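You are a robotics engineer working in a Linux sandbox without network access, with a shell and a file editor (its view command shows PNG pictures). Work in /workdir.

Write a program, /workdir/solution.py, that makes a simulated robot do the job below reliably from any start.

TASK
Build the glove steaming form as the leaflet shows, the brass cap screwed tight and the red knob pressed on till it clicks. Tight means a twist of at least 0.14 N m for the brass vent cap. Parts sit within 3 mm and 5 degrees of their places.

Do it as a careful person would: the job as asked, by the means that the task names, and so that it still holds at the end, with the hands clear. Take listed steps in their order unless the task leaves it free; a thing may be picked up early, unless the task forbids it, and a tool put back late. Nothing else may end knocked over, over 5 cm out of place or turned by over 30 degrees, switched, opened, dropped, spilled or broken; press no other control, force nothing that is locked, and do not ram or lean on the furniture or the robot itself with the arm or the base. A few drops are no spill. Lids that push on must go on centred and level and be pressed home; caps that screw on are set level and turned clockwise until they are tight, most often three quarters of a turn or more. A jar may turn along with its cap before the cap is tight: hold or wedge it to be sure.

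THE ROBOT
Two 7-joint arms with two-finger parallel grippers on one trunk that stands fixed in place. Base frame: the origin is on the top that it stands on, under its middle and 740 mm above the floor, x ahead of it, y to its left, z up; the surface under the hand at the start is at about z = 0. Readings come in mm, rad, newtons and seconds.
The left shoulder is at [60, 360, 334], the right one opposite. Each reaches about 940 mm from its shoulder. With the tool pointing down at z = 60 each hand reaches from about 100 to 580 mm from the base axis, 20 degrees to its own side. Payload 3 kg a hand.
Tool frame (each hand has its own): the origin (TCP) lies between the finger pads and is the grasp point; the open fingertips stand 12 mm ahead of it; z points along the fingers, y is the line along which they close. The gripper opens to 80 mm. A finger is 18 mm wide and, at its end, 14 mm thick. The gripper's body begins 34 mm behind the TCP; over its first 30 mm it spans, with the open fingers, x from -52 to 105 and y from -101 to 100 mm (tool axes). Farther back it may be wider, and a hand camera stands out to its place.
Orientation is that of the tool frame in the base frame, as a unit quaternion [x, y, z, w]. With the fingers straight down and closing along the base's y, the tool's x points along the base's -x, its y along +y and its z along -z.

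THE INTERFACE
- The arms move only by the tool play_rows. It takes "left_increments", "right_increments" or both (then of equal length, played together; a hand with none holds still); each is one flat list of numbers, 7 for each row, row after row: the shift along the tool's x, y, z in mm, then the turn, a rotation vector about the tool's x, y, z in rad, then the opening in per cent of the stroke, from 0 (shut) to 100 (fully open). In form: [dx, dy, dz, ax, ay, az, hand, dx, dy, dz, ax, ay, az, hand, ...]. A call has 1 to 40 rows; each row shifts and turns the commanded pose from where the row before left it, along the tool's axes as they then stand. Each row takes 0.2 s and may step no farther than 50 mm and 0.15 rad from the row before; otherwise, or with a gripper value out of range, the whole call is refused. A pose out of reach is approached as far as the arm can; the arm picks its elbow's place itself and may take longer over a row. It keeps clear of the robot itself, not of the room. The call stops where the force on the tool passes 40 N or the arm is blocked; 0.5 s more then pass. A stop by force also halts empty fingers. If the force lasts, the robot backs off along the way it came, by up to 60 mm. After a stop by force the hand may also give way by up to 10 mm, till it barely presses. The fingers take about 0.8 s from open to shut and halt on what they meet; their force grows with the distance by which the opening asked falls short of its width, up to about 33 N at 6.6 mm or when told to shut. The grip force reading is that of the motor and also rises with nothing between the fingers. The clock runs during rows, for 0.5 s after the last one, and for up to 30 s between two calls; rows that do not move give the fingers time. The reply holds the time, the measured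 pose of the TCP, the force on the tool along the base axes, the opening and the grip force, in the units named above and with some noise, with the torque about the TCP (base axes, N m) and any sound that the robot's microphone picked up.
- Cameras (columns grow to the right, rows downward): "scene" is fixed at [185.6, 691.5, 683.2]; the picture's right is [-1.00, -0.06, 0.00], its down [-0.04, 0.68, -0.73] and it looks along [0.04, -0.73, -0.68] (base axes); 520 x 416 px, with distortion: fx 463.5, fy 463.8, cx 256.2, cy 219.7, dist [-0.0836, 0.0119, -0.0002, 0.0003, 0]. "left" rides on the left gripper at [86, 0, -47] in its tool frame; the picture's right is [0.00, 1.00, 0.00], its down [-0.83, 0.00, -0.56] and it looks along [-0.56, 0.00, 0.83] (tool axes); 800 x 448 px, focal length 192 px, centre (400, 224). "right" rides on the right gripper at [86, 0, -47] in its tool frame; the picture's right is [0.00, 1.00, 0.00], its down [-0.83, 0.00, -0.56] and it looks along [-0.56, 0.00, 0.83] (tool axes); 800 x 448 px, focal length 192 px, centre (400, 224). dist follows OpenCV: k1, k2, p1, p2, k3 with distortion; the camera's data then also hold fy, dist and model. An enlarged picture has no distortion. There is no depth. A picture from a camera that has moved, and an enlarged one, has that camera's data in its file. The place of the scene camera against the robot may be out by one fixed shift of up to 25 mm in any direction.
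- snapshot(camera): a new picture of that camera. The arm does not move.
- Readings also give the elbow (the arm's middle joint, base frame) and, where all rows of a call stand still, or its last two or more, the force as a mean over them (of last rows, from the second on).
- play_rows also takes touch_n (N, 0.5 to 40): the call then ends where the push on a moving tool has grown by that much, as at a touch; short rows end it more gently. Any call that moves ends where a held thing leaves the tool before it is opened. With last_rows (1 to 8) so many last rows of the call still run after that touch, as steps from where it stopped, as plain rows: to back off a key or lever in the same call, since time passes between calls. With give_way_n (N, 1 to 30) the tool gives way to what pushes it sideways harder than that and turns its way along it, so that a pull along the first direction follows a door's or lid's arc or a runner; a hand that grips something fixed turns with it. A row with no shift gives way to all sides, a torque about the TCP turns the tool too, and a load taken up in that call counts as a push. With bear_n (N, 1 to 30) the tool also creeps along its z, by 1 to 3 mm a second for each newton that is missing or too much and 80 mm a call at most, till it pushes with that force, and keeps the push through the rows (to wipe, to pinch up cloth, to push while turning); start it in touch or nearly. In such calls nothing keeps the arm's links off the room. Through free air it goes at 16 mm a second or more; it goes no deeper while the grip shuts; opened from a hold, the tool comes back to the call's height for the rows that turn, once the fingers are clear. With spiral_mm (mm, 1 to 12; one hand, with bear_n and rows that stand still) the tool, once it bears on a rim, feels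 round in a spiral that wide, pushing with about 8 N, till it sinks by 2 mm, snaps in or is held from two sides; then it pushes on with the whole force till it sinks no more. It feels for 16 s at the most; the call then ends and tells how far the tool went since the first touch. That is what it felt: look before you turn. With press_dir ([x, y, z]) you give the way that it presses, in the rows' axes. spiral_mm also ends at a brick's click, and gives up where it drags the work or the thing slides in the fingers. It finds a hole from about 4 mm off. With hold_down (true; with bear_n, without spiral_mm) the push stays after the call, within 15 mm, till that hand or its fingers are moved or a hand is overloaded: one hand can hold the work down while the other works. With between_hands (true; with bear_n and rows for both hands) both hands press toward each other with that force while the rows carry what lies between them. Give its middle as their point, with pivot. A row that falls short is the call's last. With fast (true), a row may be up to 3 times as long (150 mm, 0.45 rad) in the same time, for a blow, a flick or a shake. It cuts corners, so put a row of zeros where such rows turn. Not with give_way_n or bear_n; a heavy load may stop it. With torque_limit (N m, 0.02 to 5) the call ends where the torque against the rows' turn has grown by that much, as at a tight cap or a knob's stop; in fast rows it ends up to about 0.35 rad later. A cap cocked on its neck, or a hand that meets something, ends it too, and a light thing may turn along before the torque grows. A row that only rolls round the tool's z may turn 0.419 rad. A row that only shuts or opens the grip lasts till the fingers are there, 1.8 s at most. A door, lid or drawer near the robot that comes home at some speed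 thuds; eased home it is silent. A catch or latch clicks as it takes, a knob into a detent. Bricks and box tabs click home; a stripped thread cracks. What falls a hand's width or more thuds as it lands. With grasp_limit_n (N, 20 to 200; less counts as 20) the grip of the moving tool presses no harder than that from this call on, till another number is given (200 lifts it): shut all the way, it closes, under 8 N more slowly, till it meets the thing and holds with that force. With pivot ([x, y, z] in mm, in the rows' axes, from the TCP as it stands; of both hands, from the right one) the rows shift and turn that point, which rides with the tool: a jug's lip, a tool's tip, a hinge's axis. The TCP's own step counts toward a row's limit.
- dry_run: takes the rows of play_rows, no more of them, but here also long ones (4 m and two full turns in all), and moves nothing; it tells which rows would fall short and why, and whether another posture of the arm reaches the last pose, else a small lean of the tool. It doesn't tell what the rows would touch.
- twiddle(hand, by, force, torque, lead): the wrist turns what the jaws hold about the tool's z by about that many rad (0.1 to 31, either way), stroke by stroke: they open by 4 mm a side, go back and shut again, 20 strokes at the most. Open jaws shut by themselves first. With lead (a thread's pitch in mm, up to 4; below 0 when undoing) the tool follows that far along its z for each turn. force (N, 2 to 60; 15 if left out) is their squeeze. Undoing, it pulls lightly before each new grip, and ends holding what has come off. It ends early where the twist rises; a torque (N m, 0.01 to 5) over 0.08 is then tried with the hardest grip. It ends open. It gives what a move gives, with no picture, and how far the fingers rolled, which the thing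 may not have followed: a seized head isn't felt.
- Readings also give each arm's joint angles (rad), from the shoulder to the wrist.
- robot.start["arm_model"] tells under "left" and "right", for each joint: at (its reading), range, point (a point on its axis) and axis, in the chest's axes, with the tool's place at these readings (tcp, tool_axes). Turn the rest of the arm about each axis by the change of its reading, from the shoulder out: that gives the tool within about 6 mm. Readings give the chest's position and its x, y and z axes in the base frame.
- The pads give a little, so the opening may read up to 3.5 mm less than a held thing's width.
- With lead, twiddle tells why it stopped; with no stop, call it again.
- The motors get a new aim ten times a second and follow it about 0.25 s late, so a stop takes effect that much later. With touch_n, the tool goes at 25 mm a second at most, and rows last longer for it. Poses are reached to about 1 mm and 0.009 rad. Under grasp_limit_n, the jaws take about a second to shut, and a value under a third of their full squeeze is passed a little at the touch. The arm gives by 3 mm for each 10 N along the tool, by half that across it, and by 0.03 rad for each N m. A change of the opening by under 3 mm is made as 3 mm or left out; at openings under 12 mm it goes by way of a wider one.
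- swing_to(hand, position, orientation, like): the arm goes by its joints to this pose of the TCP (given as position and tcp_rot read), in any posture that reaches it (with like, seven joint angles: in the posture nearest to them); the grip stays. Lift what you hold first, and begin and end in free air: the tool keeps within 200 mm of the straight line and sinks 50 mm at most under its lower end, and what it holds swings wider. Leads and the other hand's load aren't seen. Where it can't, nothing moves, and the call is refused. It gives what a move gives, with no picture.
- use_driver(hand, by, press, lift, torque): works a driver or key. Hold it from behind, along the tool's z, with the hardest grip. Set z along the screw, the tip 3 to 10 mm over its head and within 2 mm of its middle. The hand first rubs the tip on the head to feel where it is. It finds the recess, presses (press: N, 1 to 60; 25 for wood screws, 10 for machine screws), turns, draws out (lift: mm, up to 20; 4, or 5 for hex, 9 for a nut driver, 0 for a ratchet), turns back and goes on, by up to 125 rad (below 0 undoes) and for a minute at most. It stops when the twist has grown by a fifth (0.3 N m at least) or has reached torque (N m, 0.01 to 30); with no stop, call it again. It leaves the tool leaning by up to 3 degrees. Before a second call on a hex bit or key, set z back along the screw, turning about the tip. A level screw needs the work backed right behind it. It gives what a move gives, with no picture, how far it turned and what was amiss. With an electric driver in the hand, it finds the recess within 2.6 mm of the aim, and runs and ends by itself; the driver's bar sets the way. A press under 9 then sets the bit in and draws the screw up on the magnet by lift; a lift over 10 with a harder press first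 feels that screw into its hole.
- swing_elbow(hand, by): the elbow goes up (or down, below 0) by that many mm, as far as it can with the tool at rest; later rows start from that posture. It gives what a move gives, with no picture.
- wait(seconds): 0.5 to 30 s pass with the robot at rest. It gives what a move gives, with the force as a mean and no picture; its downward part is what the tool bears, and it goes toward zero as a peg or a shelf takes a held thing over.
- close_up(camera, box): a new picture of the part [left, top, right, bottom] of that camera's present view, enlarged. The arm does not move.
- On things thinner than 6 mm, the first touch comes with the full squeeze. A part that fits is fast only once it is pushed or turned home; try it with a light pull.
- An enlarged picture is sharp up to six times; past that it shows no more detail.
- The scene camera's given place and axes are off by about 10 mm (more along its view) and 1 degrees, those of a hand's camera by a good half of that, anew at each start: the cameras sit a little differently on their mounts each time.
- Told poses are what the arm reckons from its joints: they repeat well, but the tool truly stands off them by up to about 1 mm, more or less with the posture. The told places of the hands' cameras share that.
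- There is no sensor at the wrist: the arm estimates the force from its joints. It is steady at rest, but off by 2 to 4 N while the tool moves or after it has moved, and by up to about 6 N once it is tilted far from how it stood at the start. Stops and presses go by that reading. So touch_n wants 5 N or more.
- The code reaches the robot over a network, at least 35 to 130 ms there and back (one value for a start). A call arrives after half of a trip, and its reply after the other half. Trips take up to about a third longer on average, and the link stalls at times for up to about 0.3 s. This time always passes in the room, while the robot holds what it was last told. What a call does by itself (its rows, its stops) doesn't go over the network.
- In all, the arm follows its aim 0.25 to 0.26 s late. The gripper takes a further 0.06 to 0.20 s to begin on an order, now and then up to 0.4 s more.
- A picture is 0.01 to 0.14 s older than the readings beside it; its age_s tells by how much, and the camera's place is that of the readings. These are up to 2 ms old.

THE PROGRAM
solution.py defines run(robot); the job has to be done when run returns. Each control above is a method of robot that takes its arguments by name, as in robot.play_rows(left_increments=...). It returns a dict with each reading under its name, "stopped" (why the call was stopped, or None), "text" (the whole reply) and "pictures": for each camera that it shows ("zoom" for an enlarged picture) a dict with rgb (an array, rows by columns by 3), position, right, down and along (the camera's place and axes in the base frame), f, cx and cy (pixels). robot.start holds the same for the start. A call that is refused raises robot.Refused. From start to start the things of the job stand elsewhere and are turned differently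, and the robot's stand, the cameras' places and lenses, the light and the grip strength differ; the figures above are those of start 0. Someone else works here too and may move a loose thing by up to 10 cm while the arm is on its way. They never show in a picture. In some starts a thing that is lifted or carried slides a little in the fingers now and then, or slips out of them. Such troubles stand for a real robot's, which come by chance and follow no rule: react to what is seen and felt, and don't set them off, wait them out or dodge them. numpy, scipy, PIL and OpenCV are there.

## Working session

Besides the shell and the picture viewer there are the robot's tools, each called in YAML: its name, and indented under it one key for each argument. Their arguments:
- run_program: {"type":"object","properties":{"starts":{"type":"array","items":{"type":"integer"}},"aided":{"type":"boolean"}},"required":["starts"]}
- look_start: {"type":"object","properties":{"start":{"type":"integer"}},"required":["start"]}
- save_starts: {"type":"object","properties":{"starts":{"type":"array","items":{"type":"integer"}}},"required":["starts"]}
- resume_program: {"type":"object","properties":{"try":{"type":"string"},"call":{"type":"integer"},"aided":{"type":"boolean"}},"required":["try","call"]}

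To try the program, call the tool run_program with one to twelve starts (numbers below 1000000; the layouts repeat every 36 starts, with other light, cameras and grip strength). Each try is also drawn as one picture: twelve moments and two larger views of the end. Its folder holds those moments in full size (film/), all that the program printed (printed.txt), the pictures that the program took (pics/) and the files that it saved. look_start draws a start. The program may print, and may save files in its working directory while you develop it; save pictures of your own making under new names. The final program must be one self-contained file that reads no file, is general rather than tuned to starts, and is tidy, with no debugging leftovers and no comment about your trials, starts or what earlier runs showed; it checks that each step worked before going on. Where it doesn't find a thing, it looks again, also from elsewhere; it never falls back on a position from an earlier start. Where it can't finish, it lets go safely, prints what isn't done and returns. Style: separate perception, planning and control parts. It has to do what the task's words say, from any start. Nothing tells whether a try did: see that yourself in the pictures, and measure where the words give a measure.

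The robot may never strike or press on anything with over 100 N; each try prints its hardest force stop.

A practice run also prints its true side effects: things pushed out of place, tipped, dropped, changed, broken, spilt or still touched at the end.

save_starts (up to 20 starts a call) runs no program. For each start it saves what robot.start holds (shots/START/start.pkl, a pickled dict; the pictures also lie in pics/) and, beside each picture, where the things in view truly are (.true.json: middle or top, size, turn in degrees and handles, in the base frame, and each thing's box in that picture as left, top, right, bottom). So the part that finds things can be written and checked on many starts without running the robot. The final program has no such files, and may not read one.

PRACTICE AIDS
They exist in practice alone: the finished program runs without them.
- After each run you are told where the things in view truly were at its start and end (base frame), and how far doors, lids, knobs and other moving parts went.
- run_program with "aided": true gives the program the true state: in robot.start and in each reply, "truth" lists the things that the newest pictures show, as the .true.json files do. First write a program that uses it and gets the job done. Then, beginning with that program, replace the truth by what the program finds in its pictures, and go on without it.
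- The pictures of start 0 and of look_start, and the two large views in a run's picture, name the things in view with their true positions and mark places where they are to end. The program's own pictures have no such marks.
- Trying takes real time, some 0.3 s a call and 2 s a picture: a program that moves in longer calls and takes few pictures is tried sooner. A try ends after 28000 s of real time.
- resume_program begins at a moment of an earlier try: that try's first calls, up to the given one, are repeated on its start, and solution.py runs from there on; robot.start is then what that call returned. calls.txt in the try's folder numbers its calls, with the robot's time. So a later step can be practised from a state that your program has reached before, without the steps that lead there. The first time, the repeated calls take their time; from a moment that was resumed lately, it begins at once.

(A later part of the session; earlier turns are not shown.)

```bash
cd /workdir; cat src/d_vision.py
```

```text
# =============================================================================
# Perception: pictures, and fitting shapes to them
# =============================================================================

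_PITCH = turn(Y, -np.arcsin(0.5624))
MOUNT = pose((85.6, 0.0, -47.4), _PITCH @ turn(Z, np.pi / 2))      # the hand camera's told place on the tool
FOCAL, WIDTH, HEIGHT = 192.2, 800, 448
CLEAR = 0.5                 # the share of a thing's edges that has to show for it to count as seen
TONE = 100                  # one grey level, in tones: whole numbers in which the noise is about even
TONES = (np.sqrt(np.arange(256) + 8) * 16 * TONE).astype(np.uint16)
NUDGE_SIZES = np.array([0.02] * 3 + [2e-4] * 3)
NUDGES = np.array([nudge(step) for step in np.diag(NUDGE_SIZES)])


class Picture:
    """One picture of a hand camera, with the pose of the tool and of the camera."""

    def __init__(self, shot, place, mount, near=()):
        axes = Rotation.from_matrix(np.c_[shot["right"], shot["down"], shot["along"]]).as_matrix()
        self.tool = pose(place, axes @ MOUNT[:3, :3].T)
        self.frame = self.tool @ mount
        self.focal, self.centre = shot["f"], np.array([shot["cx"], shot["cy"]]) - 0.5
        self.rgb = np.ascontiguousarray(shot["rgb"], np.uint8)
        self.size = np.array(self.rgb.shape[1::-1])
        self.tones = cv2.GaussianBlur(TONES[self.rgb], (0, 0), 0.7)
        self.slopes = (edge_field(self.tones, 1.0, 12.0 * TONE ** 2) * 1e4).astype(np.int16)
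        self.blocked, self._blurred = self.cover(near), (0, None)

    @property
    def eye(self):
        return self.frame[:3, 3]

    @property
    def mount(self):
        return inverse(self.tool) @ self.frame

    def blurred(self, blur):
        """The slopes, spread by so many pixels."""
        if self._blurred[0] != blur:
            self._blurred = blur, cv2.GaussianBlur(self.slopes, (0, 0), blur)
        return self._blurred[1]

    def project(self, points):
        local = (points - self.eye) @ self.frame[:3, :3]
        return local[..., :2] / np.maximum(local[..., 2:], 1.0) * self.focal + self.centre

    def across(self, points, tangents):
        """Where edge points show, and the direction across the edge there."""
        pixels = self.project(points)
        along = unit(self.project(points + 0.2 * tangents) - pixels)
        return pixels, along[..., ::-1] * (-1, 1)

    def shows(self, pixels, border=3):
        """Which pixels lie in the picture, and not on what is right before the lens."""
        inside = np.all((pixels > border) & (pixels < self.size - 1 - border), -1)
        inside[inside] = ~self.blocked[tuple(pixels[inside].astype(int).T[::-1])]
        return inside

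    def scale(self, point):
        """Pixels for each mm at a point."""
        return self.focal / max((point - self.eye) @ self.frame[:3, 2], 1.0)

    def on_level(self, pixels, height):
        """The points at a height that show at these pixels."""
        flat = (np.asarray(pixels, float) - self.centre) / self.focal
        rays = np.concatenate([flat, np.ones_like(flat[..., :1])], -1) @ self.frame[:3, :3].T
        return self.eye + rays * (height - self.eye[2]) / np.minimum(rays[..., 2:], -1e-3)

    def cover(self, solids):
        """Which pixels show these solids."""
        mask = np.zeros(self.size[::-1], np.uint8)
        for frame, half, _, _ in solids:
            corners = carry(frame, grid(*zip(-half, half)))
            if np.all((corners - self.eye) @ self.frame[:3, 2] > 1):
                cv2.fillConvexPoly(mask, cv2.convexHull(self.project(corners).astype(np.int32)), 1)
        return mask > 0


def edge_field(image, blur, faint):
    """For each pixel, the direction of the edge there as a doubled angle, and as long as the edge is clear."""
    field = np.zeros(image.shape[:2] + (2,), np.float32)
    for channel in cv2.split(image):
        gx, gy = (cv2.Sobel(channel, cv2.CV_32F, *order, scale=1 / 8) for order in ((1, 0), (0, 1)))
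        field[..., 0] += gx * gx - gy * gy
        field[..., 1] += 2 * gx * gy
    field = cv2.GaussianBlur(field, (0, 0), blur)
    field /= cv2.magnitude(*cv2.split(field))[..., None] + np.float32(faint)
    return field


def join(first, second, axis):
    """Two pictures side by side, evened out in brightness along their seam."""
    ends = first.take([-2, -1], axis).mean(axis) + 1, second.take([0, 1], axis).mean(axis) + 1
    gain = np.sqrt(np.median(ends[1] / ends[0], axis=0))
    return np.concatenate([cv2.transform(first, np.diag(gain)), cv2.transform(second, np.diag(1 / gain))], axis)


def sample(image, pixels):
    """An image's values at sub-pixel places."""
    flat = np.ascontiguousarray(pixels, np.float32).reshape(-1, 2)
    padded = np.resize(flat, (-(-max(len(flat), 1) // 1024) * 1024, 2)).reshape(-1, 1024, 2)
    values = cv2.remap(image, padded, None, cv2.INTER_LINEAR, borderMode=cv2.BORDER_CONSTANT)
    return values.reshape(padded.shape[0] * 1024, -1)[:len(flat)].reshape(pixels.shape[:-1] + image.shape[2:])


def visible_edges(shape, frame, picture, others=()):
    """Points and tangents of the edges that a picture should show, in the shape's frame."""
    back = inverse(frame)
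    eye = carry(back, picture.eye)
    points, tangents = shape.rims(eye)
    keep = picture.shows(picture.project(carry(frame, points))) & (angle_between(tangents, eye - points) % np.pi > 0.1)
    keep[keep] = shape.in_sight(points[keep], eye, placed(back, others))
    return points[keep], tangents[keep]


def find_edges(picture, pixels, normals, reach):
    """Across each expected edge: how far off the nearest clear edge lies (pixels), and how clear it is (0 to 1)."""
    offsets = np.arange(-np.ceil(reach) - 2, np.ceil(reach) + 2.1, 0.5)
    along = normals[:, ::-1] * (1, -1)
    spots = (pixels[:, None, None] + offsets[:, None, None] * normals[:, None, None]
             + np.arange(-2, 3)[:, None] * along[:, None, None])
    profile = sample(picture.tones, np.clip(spots, 0, picture.size - 1)).mean(2) / TONE
    slope = np.linalg.norm(profile[:, 2:] - profile[:, :-2], axis=2)
    left, middle, right = slope[:, :-2], slope[:, 1:-1], slope[:, 2:]
    clarity = middle ** 2 / (middle ** 2 + 3.0 ** 2)
    merit = ((middle >= left) & (middle > right)) * clarity * middle ** 0.3 * np.exp(-(offsets[2:-2] / reach) ** 2)
    rows, best = np.arange(len(pixels)), merit.argmax(1)
    a, b, c = left[rows, best], middle[rows, best], right[rows, best]
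    found = offsets[2:-2][best] + np.clip(0.25 * (a - c) / np.minimum(a - 2 * b + c, -1e-6), -0.3, 0.3)
    field = sample(picture.slopes, pixels + found[:, None] * normals)
    aligned = np.sum(unit(field.astype(float)) * doubled(normals), 1) > 0.5
    return found, clarity[rows, best] * aligned * (merit[rows, best] > 0)


def doubled(normals):
    return np.stack([normals[..., 0] ** 2 - normals[..., 1] ** 2, 2 * normals[..., 0] * normals[..., 1]], -1)


def edge_scores(shape, frame, shifts, picture, blur, others=()):
    """How well the shape's edges lie on those of the picture, for each of many poses near a frame."""
    points, tangents = visible_edges(shape, frame, picture, others)
    if len(points) < 8:
        return np.zeros(len(shifts))
    every = max(1, len(points) // 90)
    points, tangents = points[::every], tangents[::every]
    _, normals = picture.across(carry(frame, points), tangents @ frame[:3, :3].T)
    field = sample(picture.blurred(blur), picture.project(carry(shifts, points)))
    return np.sum(field * doubled(normals), -1).mean(1)


class Fit:
    """A pose found in pictures, and the share of the expected edges that were really there."""

    def __init__(self, frame, share=0.0, count=0):
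        self.frame, self.share, self.count = frame, share, count

    @property
    def merit(self):
        """The edge points that were there, less those that were not."""
        return self.count * (2 - 1 / self.share) if self.count else -np.inf


def measure(shape, frame, picture, reach, others=()):
    """For each edge point: how it would move in the picture with a nudge of the shape and with one of the tool,
    how far off the picture's edge lies, and how clear that is."""
    points, tangents = visible_edges(shape, frame, picture, others)
    pixels, normals = picture.across(carry(frame, points), tangents @ frame[:3, :3].T)
    moves = np.concatenate([frame @ NUDGES, picture.tool @ inverse(NUDGES) @ inverse(picture.tool) @ frame])
    rates = np.sum((picture.project(carry(moves, points)) - pixels) * normals, -1).T / np.tile(NUDGE_SIZES, 2)
    return (rates, *find_edges(picture, pixels, normals, reach))


def solve(rates, misses, weights, reach, drift, spread):
    """The step that best takes away the misses, heedless of stray ones and held back by a prior."""
    step, spread = np.zeros(len(drift)), np.maximum(spread, 1e-6)
    for width in np.geomspace(reach, max(0.6, reach / 4), 5):
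        trusted = rates.T * weights / (1 + ((misses - rates @ step) / width) ** 2) ** 2
        step = np.linalg.solve(trusted @ rates + np.diag(spread ** -2.0), trusted @ misses - drift / spread ** 2)
    return step


def fit(shape, frame, pictures, spread, reach=(8, 5, 3, 2, 2), others=()):
    """Move a shape till its edges lie on those in the pictures.

    spread tells how far it may be from the first pose: three shifts and three turns in its own axes."""
    first, result = frame, Fit(frame)
    for pixels_off in reach:
        measures = [measure(shape, frame, picture, pixels_off, others) for picture in pictures]
        rates, misses, weights = map(np.concatenate, zip(*measures))
        if len(misses) < 8:
            return Fit(frame)
        step = solve(rates[:, :6], misses, weights, pixels_off, difference(first, frame), spread)
        frame = frame @ nudge(step)
        good = (np.abs(misses - rates[:, :6] @ step) < 1.3) & (weights > 0.3)
        result = Fit(frame, good.mean(), good.sum())
    return result


def find_mount(picture, opening):
    """Where the camera really sits on the tool, from a picture of the gripper's own fingers."""
    jaws = jaw_edges(opening)
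    shifts = grid(np.arange(-18, 19), np.arange(-18, 19), np.arange(-30, 31, 2.5)) @ picture.frame[:3, :3].T
    guesses = shifted(np.repeat(picture.tool[None], len(shifts), 0), shifts)
    guess = guesses[edge_scores(jaws, picture.tool, guesses, picture, 2.5).argmax()]
    return fit(jaws, guess, [picture], (9, 9, 9, 0.03, 0.03, 0.03), (6, 4, 3, 2, 2))


def search(shape, frame, axes, picture, steps, spread, others):
    """Fit a shape near a pose, starting from the best of many steps away from it.

    The steps and the spread count along the axes of a pose of their own."""
    local = shape.at(inverse(axes) @ frame)
    guesses = axes @ pose(steps[:, :3], Rotation.from_rotvec(steps[:, 3:]).as_matrix())
    scores = edge_scores(local, axes, guesses, picture, max(2.0, 0.8 * picture.scale(axes[:3, 3])), others)
    reach = np.geomspace(max(4.0, 1.5 * picture.scale(axes[:3, 3])), 2, 4).tolist() + [2]
    found, other = (fit(local, guess, [picture], spread, reach, others) for guess in (axes, guesses[scores.argmax()]))
    if other.count > 1.15 * found.count + 2 and other.share > found.share + 0.1:
        found = other
    found.frame = found.frame @ inverse(axes) @ frame
    return found


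def find_on_table(thing, picture, others, shape=None):
    """The pose of a thing that rests within a few mm of where it is thought to be."""
    turns = [0.0] if thing.round and thing.upright else np.radians(np.arange(-6, 7, 2))
    steps = grid(np.arange(-9, 9.1, 1.5), np.arange(-9, 9.1, 1.5), [0], [0], [0], turns)
    return search(shape or thing.shape, thing.frame, pose(thing.middle), picture, steps,
                  (3, 3, 0.2, 1e-4, 1e-4, 0.04 * (len(turns) > 1)), others)


def find_in_hand(thing, frame, picture, others):
    """The pose of a held part, which may have slid and turned between the pads."""
    steps = grid(np.arange(-6, 6.1, 1.5), [0], np.arange(-6, 6.1, 1.5), [0], np.radians(np.arange(-16, 17, 4)), [0])
    down, best = picture.tool[:3, :3] @ (picture.tool[2, :3] * (-1, 0, -1)), None
    for slide in (0, 8, 16, 24):
        found = search(thing.shape, shifted(frame, slide * down), picture.tool, picture, steps, (1.0, 0.5, 1.0, 0.008, 0.015, 0.008), others)
        if not best or found.share > best.share + 0.12 and found.count > best.count:
            best = found
        if best.share > 0.8:
            break
    return best


def find_seated(thing, picture, others):
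    """The pose of a part on the form, which may stand proud of its place."""
    steps = grid([0], [0], np.arange(-2, 14.1, 1.0), [0], [0], [0])
    return search(thing.shape, thing.frame, pose(thing.frame[:3, 3]), picture, steps, (0.7, 0.7, 4, 0.015, 0.015, 0.008), others)


def find_fallen(thing, pictures, others):
    """The pose of a part that lies in any way, within about 25 mm of where it is thought to be."""
    shape, spot, guesses = thing.shape.at(pose(-thing.shape.middle)), thing.middle, []
    attitudes = [turn(Z, way) @ turn(Y, lean) @ turn(Z, spin) for lean in np.linspace(0, np.pi, 9)
                 for spin in np.arange(0, 6.2, 7 if thing.round else 2 * np.pi / max(1, round(16 * np.sin(lean))))
                 for way in np.radians(np.arange(0, 360, 10 if thing.round else 15))]
    for picture in pictures[:2]:
        across = grid(np.arange(-27, 28, 3), np.arange(-27, 28, 3), [0]) @ picture.frame[:3, :3].T
        along, matches = np.outer(np.arange(-36, 37, 3), unit(picture.eye - spot)), []
        for rotation in attitudes:
            scores = edge_scores(shape, pose(spot, rotation), pose(spot + across, rotation), picture, 3.0)
            matches.append((scores.max(), spot + across[scores.argmax()], rotation))
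        for _, place, rotation in sorted(matches, key=lambda match: -match[0])[:30]:
            frames = pose(place + along, rotation)
            scores = sum(edge_scores(shape, pose(place, rotation), frames, each, 3.0) for each in pictures)
            guesses.append((scores.max(), frames[scores.argmax()]))
    fits = [fit(shape, frame, pictures, (4, 4, 4, 0.15, 0.15, 0.15), (8, 6, 4, 3, 2, 2), others)
            for _, frame in sorted(guesses, key=lambda guess: -guess[0])[:12]]
    fits = sorted((Fit(found.frame @ pose(-thing.shape.middle), found.share, found.count) for found in fits), key=lambda found: -found.merit)
    leaning = [found for found in fits if abs(Thing(thing.kind, found.frame).gap(others)) < 4]
    level = [find_level(Thing(thing.kind, found.frame @ twin), pictures, others)
             for found in fits[:3] for twin in [np.eye(4)] + TWINS.get(thing.kind, [])]
    return max(level + leaning, key=lambda found: found.merit + 0.4 * found.count * (found in level))


def find_level(thing, pictures, others):
    """The pose of a part that seems to lean a little, if it rests on a level face instead."""
    axes = pose(thing.middle)
    thing = Thing(thing.kind, axes @ nudge(np.r_[0, 0, 0, thing.lean]) @ inverse(axes) @ thing.frame)
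    local = inverse(axes) @ shifted(thing.frame, -thing.gap(others) * Z)
    found = fit(thing.shape.at(local), axes, pictures, (3, 3, 0, 0, 0, 0.05), (4, 3, 2, 2), others)
    return Fit(found.frame @ local, found.share, found.count)


def adjust_cameras(things, views):
    """Correct the cameras' places, so that all pictures agree on where the things are.

    views gives for each camera its picture of the gripper's open fingers, then its pictures of the table.
    They all share the camera's error on its mount; each of the latter has a small one of its own."""
    unknowns, spread, measures = things + sum(views, []), [(9, 9, 0, 0, 0, 0.1)] * len(things), []
    for close, *pictures in views:
        spread += [(2, 2, 2, 0.02, 0.02, 0.02)] + [(0.1, 0.1, 0.1, 2e-4, 2e-4, 2e-4)] * len(pictures)
        for thing, picture in [(None, close)] + [(thing, picture) for thing in things for picture in pictures]:
            found = find_on_table(thing, picture, ()) if thing else Fit(close.tool, 1.0)
            rates, misses, weights = measure(thing.shape if thing else jaw_edges(80.0), found.frame, picture, 2)
            whole = np.zeros((len(misses), len(unknowns), 6))
            whole[:, unknowns.index(close)] = whole[:, unknowns.index(picture)] = rates[:, 6:]
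            if thing:
                whole[:, unknowns.index(thing)] = rates[:, :6]
                misses -= rates[:, :6] @ difference(found.frame, thing.frame)
            measures.append((whole.reshape(-1, 6 * len(unknowns)), misses, weights * (found.share > 1.2 * CLEAR)))
    steps = solve(*map(np.concatenate, zip(*measures)), 8, np.zeros(6 * len(unknowns)), np.ravel(spread)).reshape(-1, 6)
    for close, *pictures in views:
        for picture in [close] + pictures:
            step = steps[unknowns.index(close)] + (picture is not close) * steps[unknowns.index(picture)]
            picture.frame = picture.tool @ nudge(step) @ picture.mount
```

```bash
cd /workdir; cat src/e_world.py
```

```text
# =============================================================================
# Perception: what is where on the table
# =============================================================================

CELL, CORNER, MAP_SIZE = 2.0, np.array([-20.0, -860.0]), (340, 800)        # the map of the table, in cells along x and y
TINTS = {"cap": "brass", "knob": "red", **dict.fromkeys(DIGITS, "grey")}
HUES = {"table": (0, 0), "grey": (-0.21, 0.06), "blue": (-0.16, -0.12), "wood": (-0.15, 0.32),      # how much greener and warmer
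        "red": (-0.66, 0.58), "brass": (0.16, 0.68)}                                                # than the table each tint is

# Before the table has been seen: as high as the leaflet and the parts may stand. After that: what no picture shows.
UNSEEN = solid((530, 0, 135), (420, 1500, 270)) + solid((300, 0, 55), (640, 1500, 110))
CLUTTER_HEIGHT = 45.0
FAR_SIDE = solid((660, 0, CLUTTER_HEIGHT / 2), (100, 1700, CLUTTER_HEIGHT))


class Stance:
    """A way that a kind of thing rests on the table, and how to search for it: by its outline at one height,
    at each of some turns (degrees). The doubts are the other poses that the same outline may stand for."""

    def __init__(self, kind, height, turns=(0,), doubts=(np.eye(4),), rest=np.eye(4)):
        self.kind, self.height, self.turns, self.doubts, self.rest = kind, height, np.radians(turns), doubts, rest


EITHER_WAY = pose(rotation=turn(Z, [0, np.pi]))
STANCES = [
    Stance("base", 22, range(0, 180, 4), EITHER_WAY), Stance("rack", RACK_HEIGHT, range(0, 180, 3)),
    Stance("leaflet", 0, np.arange(-135, -44, 1.5), pose(grid(range(-42, 43, 7), [0], [0]))),
    Stance("cuff", CUFF_HEIGHT, range(0, 180, 10), EITHER_WAY), Stance("palm", PALM_HEIGHT, range(0, 180, 6), EITHER_WAY),
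    Stance("cap", 15), Stance("knob", 17),
    *(Stance(kind, length - size / 2) for kind, (size, length) in DIGITS.items()),
    *(Stance(kind, size / 2, range(0, 360, 10), rest=RESTS[kind]["lying"]) for kind, (size, _) in DIGITS.items()),
]


def to_table(cells):
    return CORNER + CELL * np.asarray(cells, float)


def square(size):
    return np.ones((int(size / CELL) | 1,) * 2, np.uint8)


class Survey:
    """Pictures of the whole table, laid onto level planes to search for things of a known shape."""

    def __init__(self, pictures):
        self.pictures, self._fields = pictures, {}
        self.soft = [cv2.GaussianBlur(picture.rgb, (0, 0), 1.2) for picture in pictures]
        self.table_hues = [self._table_hue(soft) for soft in self.soft]
        self.bare = np.max([self._from_above(picture, self._green(soft, *hue) & ~picture.blocked, 0.0)
                            for picture, soft, hue in zip(pictures, self.soft, self.table_hues)], 0)
        self.top = np.zeros_like(self.bare)
        wide = cv2.morphologyEx(self.bare, cv2.MORPH_OPEN, square(50))
        if wide.any():
            cv2.fillConvexPoly(self.top, cv2.convexHull(cv2.findNonZero(wide)), 1)

    @staticmethod
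    def _hues(rgb):
        """How green, how warm and how light each pixel is."""
        return np.log(rgb + np.float32(8)) @ np.array([(-0.5, 0.5, 0), (1, 0, 0.2), (-0.5, -0.5, 0)], np.float32)

    def _table_hue(self, rgb):
        some = self._hues(rgb[::8, ::8]).reshape(-1, 3)[:, :2]
        some = some[np.abs(some[:, 1]) < 0.25]
        return np.median(some[some[:, 0] >= np.percentile(some[:, 0], 60)], 0)

    def _green(self, rgb, green, warm):
        """Which pixels have the table's colour."""
        return np.array([np.hypot(np.minimum(row[:, 0] - green, 0), row[:, 1] - warm) < 0.45 * green for row in map(self._hues, rgb)])

    def _tints(self, rgb, table_hue):
        """For each pixel, the number of its tint."""
        hues = self._hues(rgb)[..., :2] - table_hue
        return np.argmin([np.linalg.norm(hues - hue, axis=-1) for hue in HUES.values()], 0)

    @staticmethod
    def _from_above(picture, image, height):
        """What goes with a picture's pixels, laid onto the map at a height."""
        cells = grid((100, 200), (300, 500))
        pixels = picture.project(np.c_[to_table(cells), np.full(4, height)])
        warp = cv2.getPerspectiveTransform(cells.astype(np.float32), pixels.astype(np.float32))
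        return cv2.warpPerspective(image.astype(np.uint8) if image.dtype == bool else image, warp, MAP_SIZE,
                                   flags=cv2.INTER_LINEAR | cv2.WARP_INVERSE_MAP)

    def _field(self, height):
        """The edges at a height, as the pictures agree on them."""
        if height not in self._fields:
            total, views = 0.0, 0.5
            for picture, soft in zip(self.pictures, self.soft):
                seen = cv2.erode(self._from_above(picture, ~picture.blocked, height), square(14))[..., None]
                total += seen * edge_field(self._hues(self._from_above(picture, soft, height)), 0.5, 4e-4)
                views += seen
            self._fields[height] = (total / views).astype(np.float32)
        return self._fields[height]

    def guesses(self, stance, count):
        """The poses on the table at which the outline of a stance shows best."""
        shape, eye = SHAPES[stance.kind].at(stance.rest), 1e4 * Z
        points, tangents = shape.rims(eye)
        keep = (np.abs(points[:, 2] - stance.height) < 5) & (np.abs(tangents[:, 2]) < 0.3) & shape.in_sight(points, eye)
        points, normals = points[keep], unit(np.cross(tangents[keep], Z))
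        span = np.linalg.norm(points[:, :2], axis=1).max()
        coarse = int(span / 60) + 1
        cell, half = CELL * coarse, int(span / CELL / coarse) + 2
        field = cv2.GaussianBlur(self._field(stance.height), (0, 0), 0.7 * coarse)[::coarse, ::coarse]
        best, angles = np.zeros(field.shape[:2], np.float32), np.zeros(field.shape[:2])
        for angle in stance.turns:
            columns, rows = np.round((points @ turn(Z, angle).T)[:, :2] / cell).astype(int).T + half
            kernel = np.zeros((2 * half + 1, 2 * half + 1, 2), np.float32)
            np.add.at(kernel, (rows, columns), doubled(normals @ turn(Z, angle).T))
            score = sum(cv2.filter2D(field[..., k], -1, kernel[..., k], borderType=cv2.BORDER_CONSTANT) for k in (0, 1))
            angles[score > best] = angle
            best = np.maximum(best, score)
        best *= cv2.dilate(self.top, square(max(span, 20)))[::coarse, ::coarse]
        for _ in range(count):
            spot = cv2.minMaxLoc(best)[3]
            cv2.circle(best, spot, int(0.5 * span / cell) + 2, 0, -1)
            yield pose((*to_table(np.multiply(spot, coarse)), 0), turn(Z, angles[spot[::-1]]))

    def tint(self, point):
        """The colour that a point has in most pictures."""
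        tints = ["unseen"]
        for picture, soft, table_hue in zip(self.pictures, self.soft, self.table_hues):
            pixel = picture.project(point[None])
            if picture.shows(pixel)[0]:
                tints.insert(0, list(HUES)[self._tints(soft[tuple(pixel[0, ::-1].astype(int))], table_hue)])
        return max(tints, key=lambda tint: tints.count(tint) - 0.5 * (tint in ("table", "unseen")))

    def check(self, stance, guess, others, shape=None):
        """The thing that fits the pictures near a guess, and the share of its edges that shows."""
        shape, turning = (shape or SHAPES[stance.kind]).at(stance.rest), 0.05 * (len(stance.turns) > 1)
        found = max((fit(shape, guess @ doubt, self.pictures, (4, 4, 0, 0, 0, turning), (7, 4, 2), others) for doubt in stance.doubts),
                    key=lambda found: found.share)
        thing = Thing(stance.kind, found.frame @ stance.rest)
        if thing.kind in DIGITS:
            found.share *= 0.55 + min(self.shine(thing), 0.55)
        tint = self.tint(np.r_[thing.middle[:2], stance.height + stance.rest[2, 3] * thing.upright])
        return found.share * (found.count > 15) * (tint == TINTS.get(stance.kind, tint)), thing

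    def best(self, stance, shape=None):
        """The best fit of a stance anywhere; where that is poor, each picture is searched on its own around the first guess."""
        guesses = list(self.guesses(stance, 2))
        found = [self.check(stance, guess, (), shape) for guess in guesses]
        if max(share for share, _ in found) < 1.4 * CLEAR and stance.kind != "leaflet":
            nearer = [find_on_table(Thing(stance.kind, guesses[0] @ doubt), picture, (), shape)
                      for doubt in stance.doubts for picture in self.pictures]
            found.append(self.check(stance, max(nearer, key=lambda each: each.count * each.share).frame, (), shape))
        return max(found, key=lambda pair: pair[0])

    def landmarks(self):
        """The things that are plain to find, and of which there is one only."""
        return [self.best(stance)[1] for stance in STANCES if stance.kind not in (*DIGITS, "leaflet")]

    def shine(self, digit):
        """How much brighter than its surroundings the round tip of a thumb or finger is, which tells its length."""
        size, length = DIGITS[digit.kind]
        centre, circle, gains = carry(digit.frame, (length - size / 2) * Z), turn(Z, np.arange(16) * np.pi / 8)[:, :2, 0], []
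        for picture in self.pictures:
            pixels = picture.project(centre) + picture.scale(centre) * size * np.multiply.outer((0.09, 0.24, 0.68), circle)
            if picture.shows(pixels).all():
                blue = np.log(sample(picture.rgb, pixels)[..., 2] + 8.0)
                gains.append(blue[:2].mean() - np.median(blue[2]))
        return np.sum(gains) / (len(gains) + 0.2)

    def suspects(self, kind, known):
        """The places on the table or on the base's plate at which the pictures show a part's tint, and nothing known."""
        heights, maps = (10, 10 + PLATE_TOP), []
        for height in heights:
            hits, views = 0.0, 0.5
            for picture, soft, table_hue in zip(self.pictures, self.soft, self.table_hues):
                seen = self._from_above(picture, ~picture.blocked & ~picture.cover(known), height)
                hits += seen * (self._tints(self._from_above(picture, soft, height), table_hue) == list(HUES).index(TINTS.get(kind, "grey")))
                views += seen
            maps.append(cv2.GaussianBlur((hits / views) ** 2, (0, 0), (15 if kind in ("cuff", "palm") else 7) / CELL))
        strength = np.max(maps, 0) * cv2.erode(self.top, square(70))
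        for _ in range(6):
            _, peak, _, spot = cv2.minMaxLoc(strength)
            cv2.circle(strength, spot, int((15 + SHAPES[kind].height / 2) / CELL), 0, -1)
            if peak > 0.04:
                yield np.r_[to_table(spot), heights[np.argmax([each[spot[::-1]] for each in maps])]]

    def hunt(self, kind, known, supports):
        """For each suspect place, the part as it best fits there while it rests on something, and the share of its edges that shows."""
        shape = SHAPES[kind]
        for spot in self.suspects(kind, known):
            pictures = [picture for picture in self.pictures if picture.shows(picture.project(spot[None]))[0]]
            pictures.sort(key=lambda picture: angle_between(picture.eye - spot, Z) + 9 * ~shape.in_sight(spot[None], picture.eye, known)[0])
            if len(pictures) > 1:
                found = find_fallen(Thing(kind, pose(spot - shape.middle)), pictures, known + supports)
                yield found.share, Thing(kind, found.frame)

    def clutter(self, known):
        """Boxes around whatever else lies on the table."""
        views = sum(cv2.erode(self._from_above(picture, ~picture.cover(known) & ~picture.blocked, 0.0), square(16))
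                    for picture in self.pictures)
        unknown = cv2.morphologyEx(self.top * (views > 0) * (1 - self.bare), cv2.MORPH_OPEN, square(20))
        boxes = []
        for column, row, columns, rows, _ in cv2.connectedComponentsWithStats(unknown)[2][1:]:
            low, high = to_table((column, row)) - 4, to_table((column + columns, row + rows)) + 4
            high[0] = high[0] if high[0] < 530 else 700
            boxes += solid((*(low + high) / 2, CLUTTER_HEIGHT / 2), (*(high - low), CLUTTER_HEIGHT), 15)
        return boxes

    def spots(self):
        """Places well inside the table's edges, and in easy reach."""
        spots = grid(np.arange(200, 480, 20), np.arange(-460, 461, 20), [15])
        columns, rows = ((spots[:, :2] - CORNER) / CELL).astype(int).T
        return spots[cv2.erode(self.top, square(140))[rows, columns] > 0]


class World:
    """The loose things, the parts that sit on the base, and whatever else is in the way."""

    def __init__(self):
        self.loose, self.mounted, self.clutter, self.base, self.spots = [], [], UNSEEN, None, None
        self.fallen = set()         # the kinds of part that may rest in any way, and on the base's plate too

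    def solids(self, *without):
        things = self.loose + self.mounted + ([self.base] if self.base else [])
        return self.clutter + [part for thing in things if thing not in without for part in thing.solids]

    def riders(self, thing):
        """The parts that sit on the base, or stand in the rack."""
        if thing is self.base:
            return self.mounted
        return [part for part in self.loose if part.kind in DIGITS and distance(thing.solids, part.frame[None, :3, 3] + Z)[0] < 0
                and thing.kind == "rack"]

    @staticmethod
    def laden(thing, parts):
        """A thing with parts on it, as one shape."""
        return sum((part.shape.at(inverse(thing.frame) @ part.frame) for part in parts), thing.shape)

    def form(self, count=None):
        """The base with its parts, or with the first so many of them."""
        return self.laden(self.base, self.mounted[:count]) if self.base else SHAPES["base"]

    def move(self, thing, frame):
        """Note a thing's new pose; it takes its riders along."""
        for part in self.riders(thing):
            part.frame = frame @ inverse(thing.frame) @ part.frame
        thing.frame = frame

    def update(self, views, wanted):
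        """Find the base, the rack, the leaflet and the wanted parts; returns which of the first three are missing."""
        pictures = [picture for _, *pictures in views for picture in pictures]
        if len(wanted) == len(STEPS):       # only the full table has landmarks enough to check the cameras by
            adjust_cameras(Survey(pictures).landmarks(), views)
        survey, self.loose, missing = Survey(pictures), [], []
        for stance in STANCES[:3]:
            shape = self.form() if stance.kind == "base" else None
            share, thing = survey.best(stance, shape)
            if share < 0.8 * CLEAR:
                missing.append(stance.kind)
            elif shape:
                self.base = self.base or thing
                self.move(self.base, thing.frame)
            else:
                self.loose.append(thing)
        self.clutter = POLE + ARM_FEET
        self._add_parts(survey, list(wanted))
        self.clutter, self.spots = UNSEEN if "leaflet" in missing else FAR_SIDE + survey.clutter(self.solids()), survey.spots()
        return missing

    def _add_parts(self, survey, wanted):
        """Take the clearest of all parts that seem to be there, as long as they are wanted and have room."""
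        racks, others = [thing for thing in self.loose if thing.kind == "rack"], self.solids()
        guesses = [(stance, guess) for stance in STANCES if stance.kind in wanted for guess in survey.guesses(stance, 6)]
        guesses += [(Stance(kind, length - size / 2, rest=pose((0, 0, RACK_HEIGHT - PEG))), rack.frame @ pose((x, 0, 0)))
                    for rack in racks for x in RACK_HOLES for kind, (size, length) in DIGITS.items() if kind in wanted]
        found = [survey.check(stance, guess, others) for stance, guess in guesses
                 if self._has_room(Thing(stance.kind, guess @ stance.rest))]
        for share, thing in sorted(found, key=lambda pair: -pair[0]):
            if share > CLEAR and thing.kind in wanted and self._has_room(thing):
                wanted.remove(thing.kind)
                self.loose.append(thing)

    def _has_room(self, thing):
        """Whether a thing would stand neither in nor on another one, save in the rack."""
        core = carry(thing.frame, thing.shape.edges[::4, :3] * (0.5, 0.5, 1))
        in_rack = thing.upright and thing.frame[2, 3] > 1
        core = core[core[:, 2] > RACK_HEIGHT + 4] if in_rack else np.vstack([core, core * (1, 1, 0) + Z])
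        return distance(self.solids(), core, 5.0).min() > 0
```

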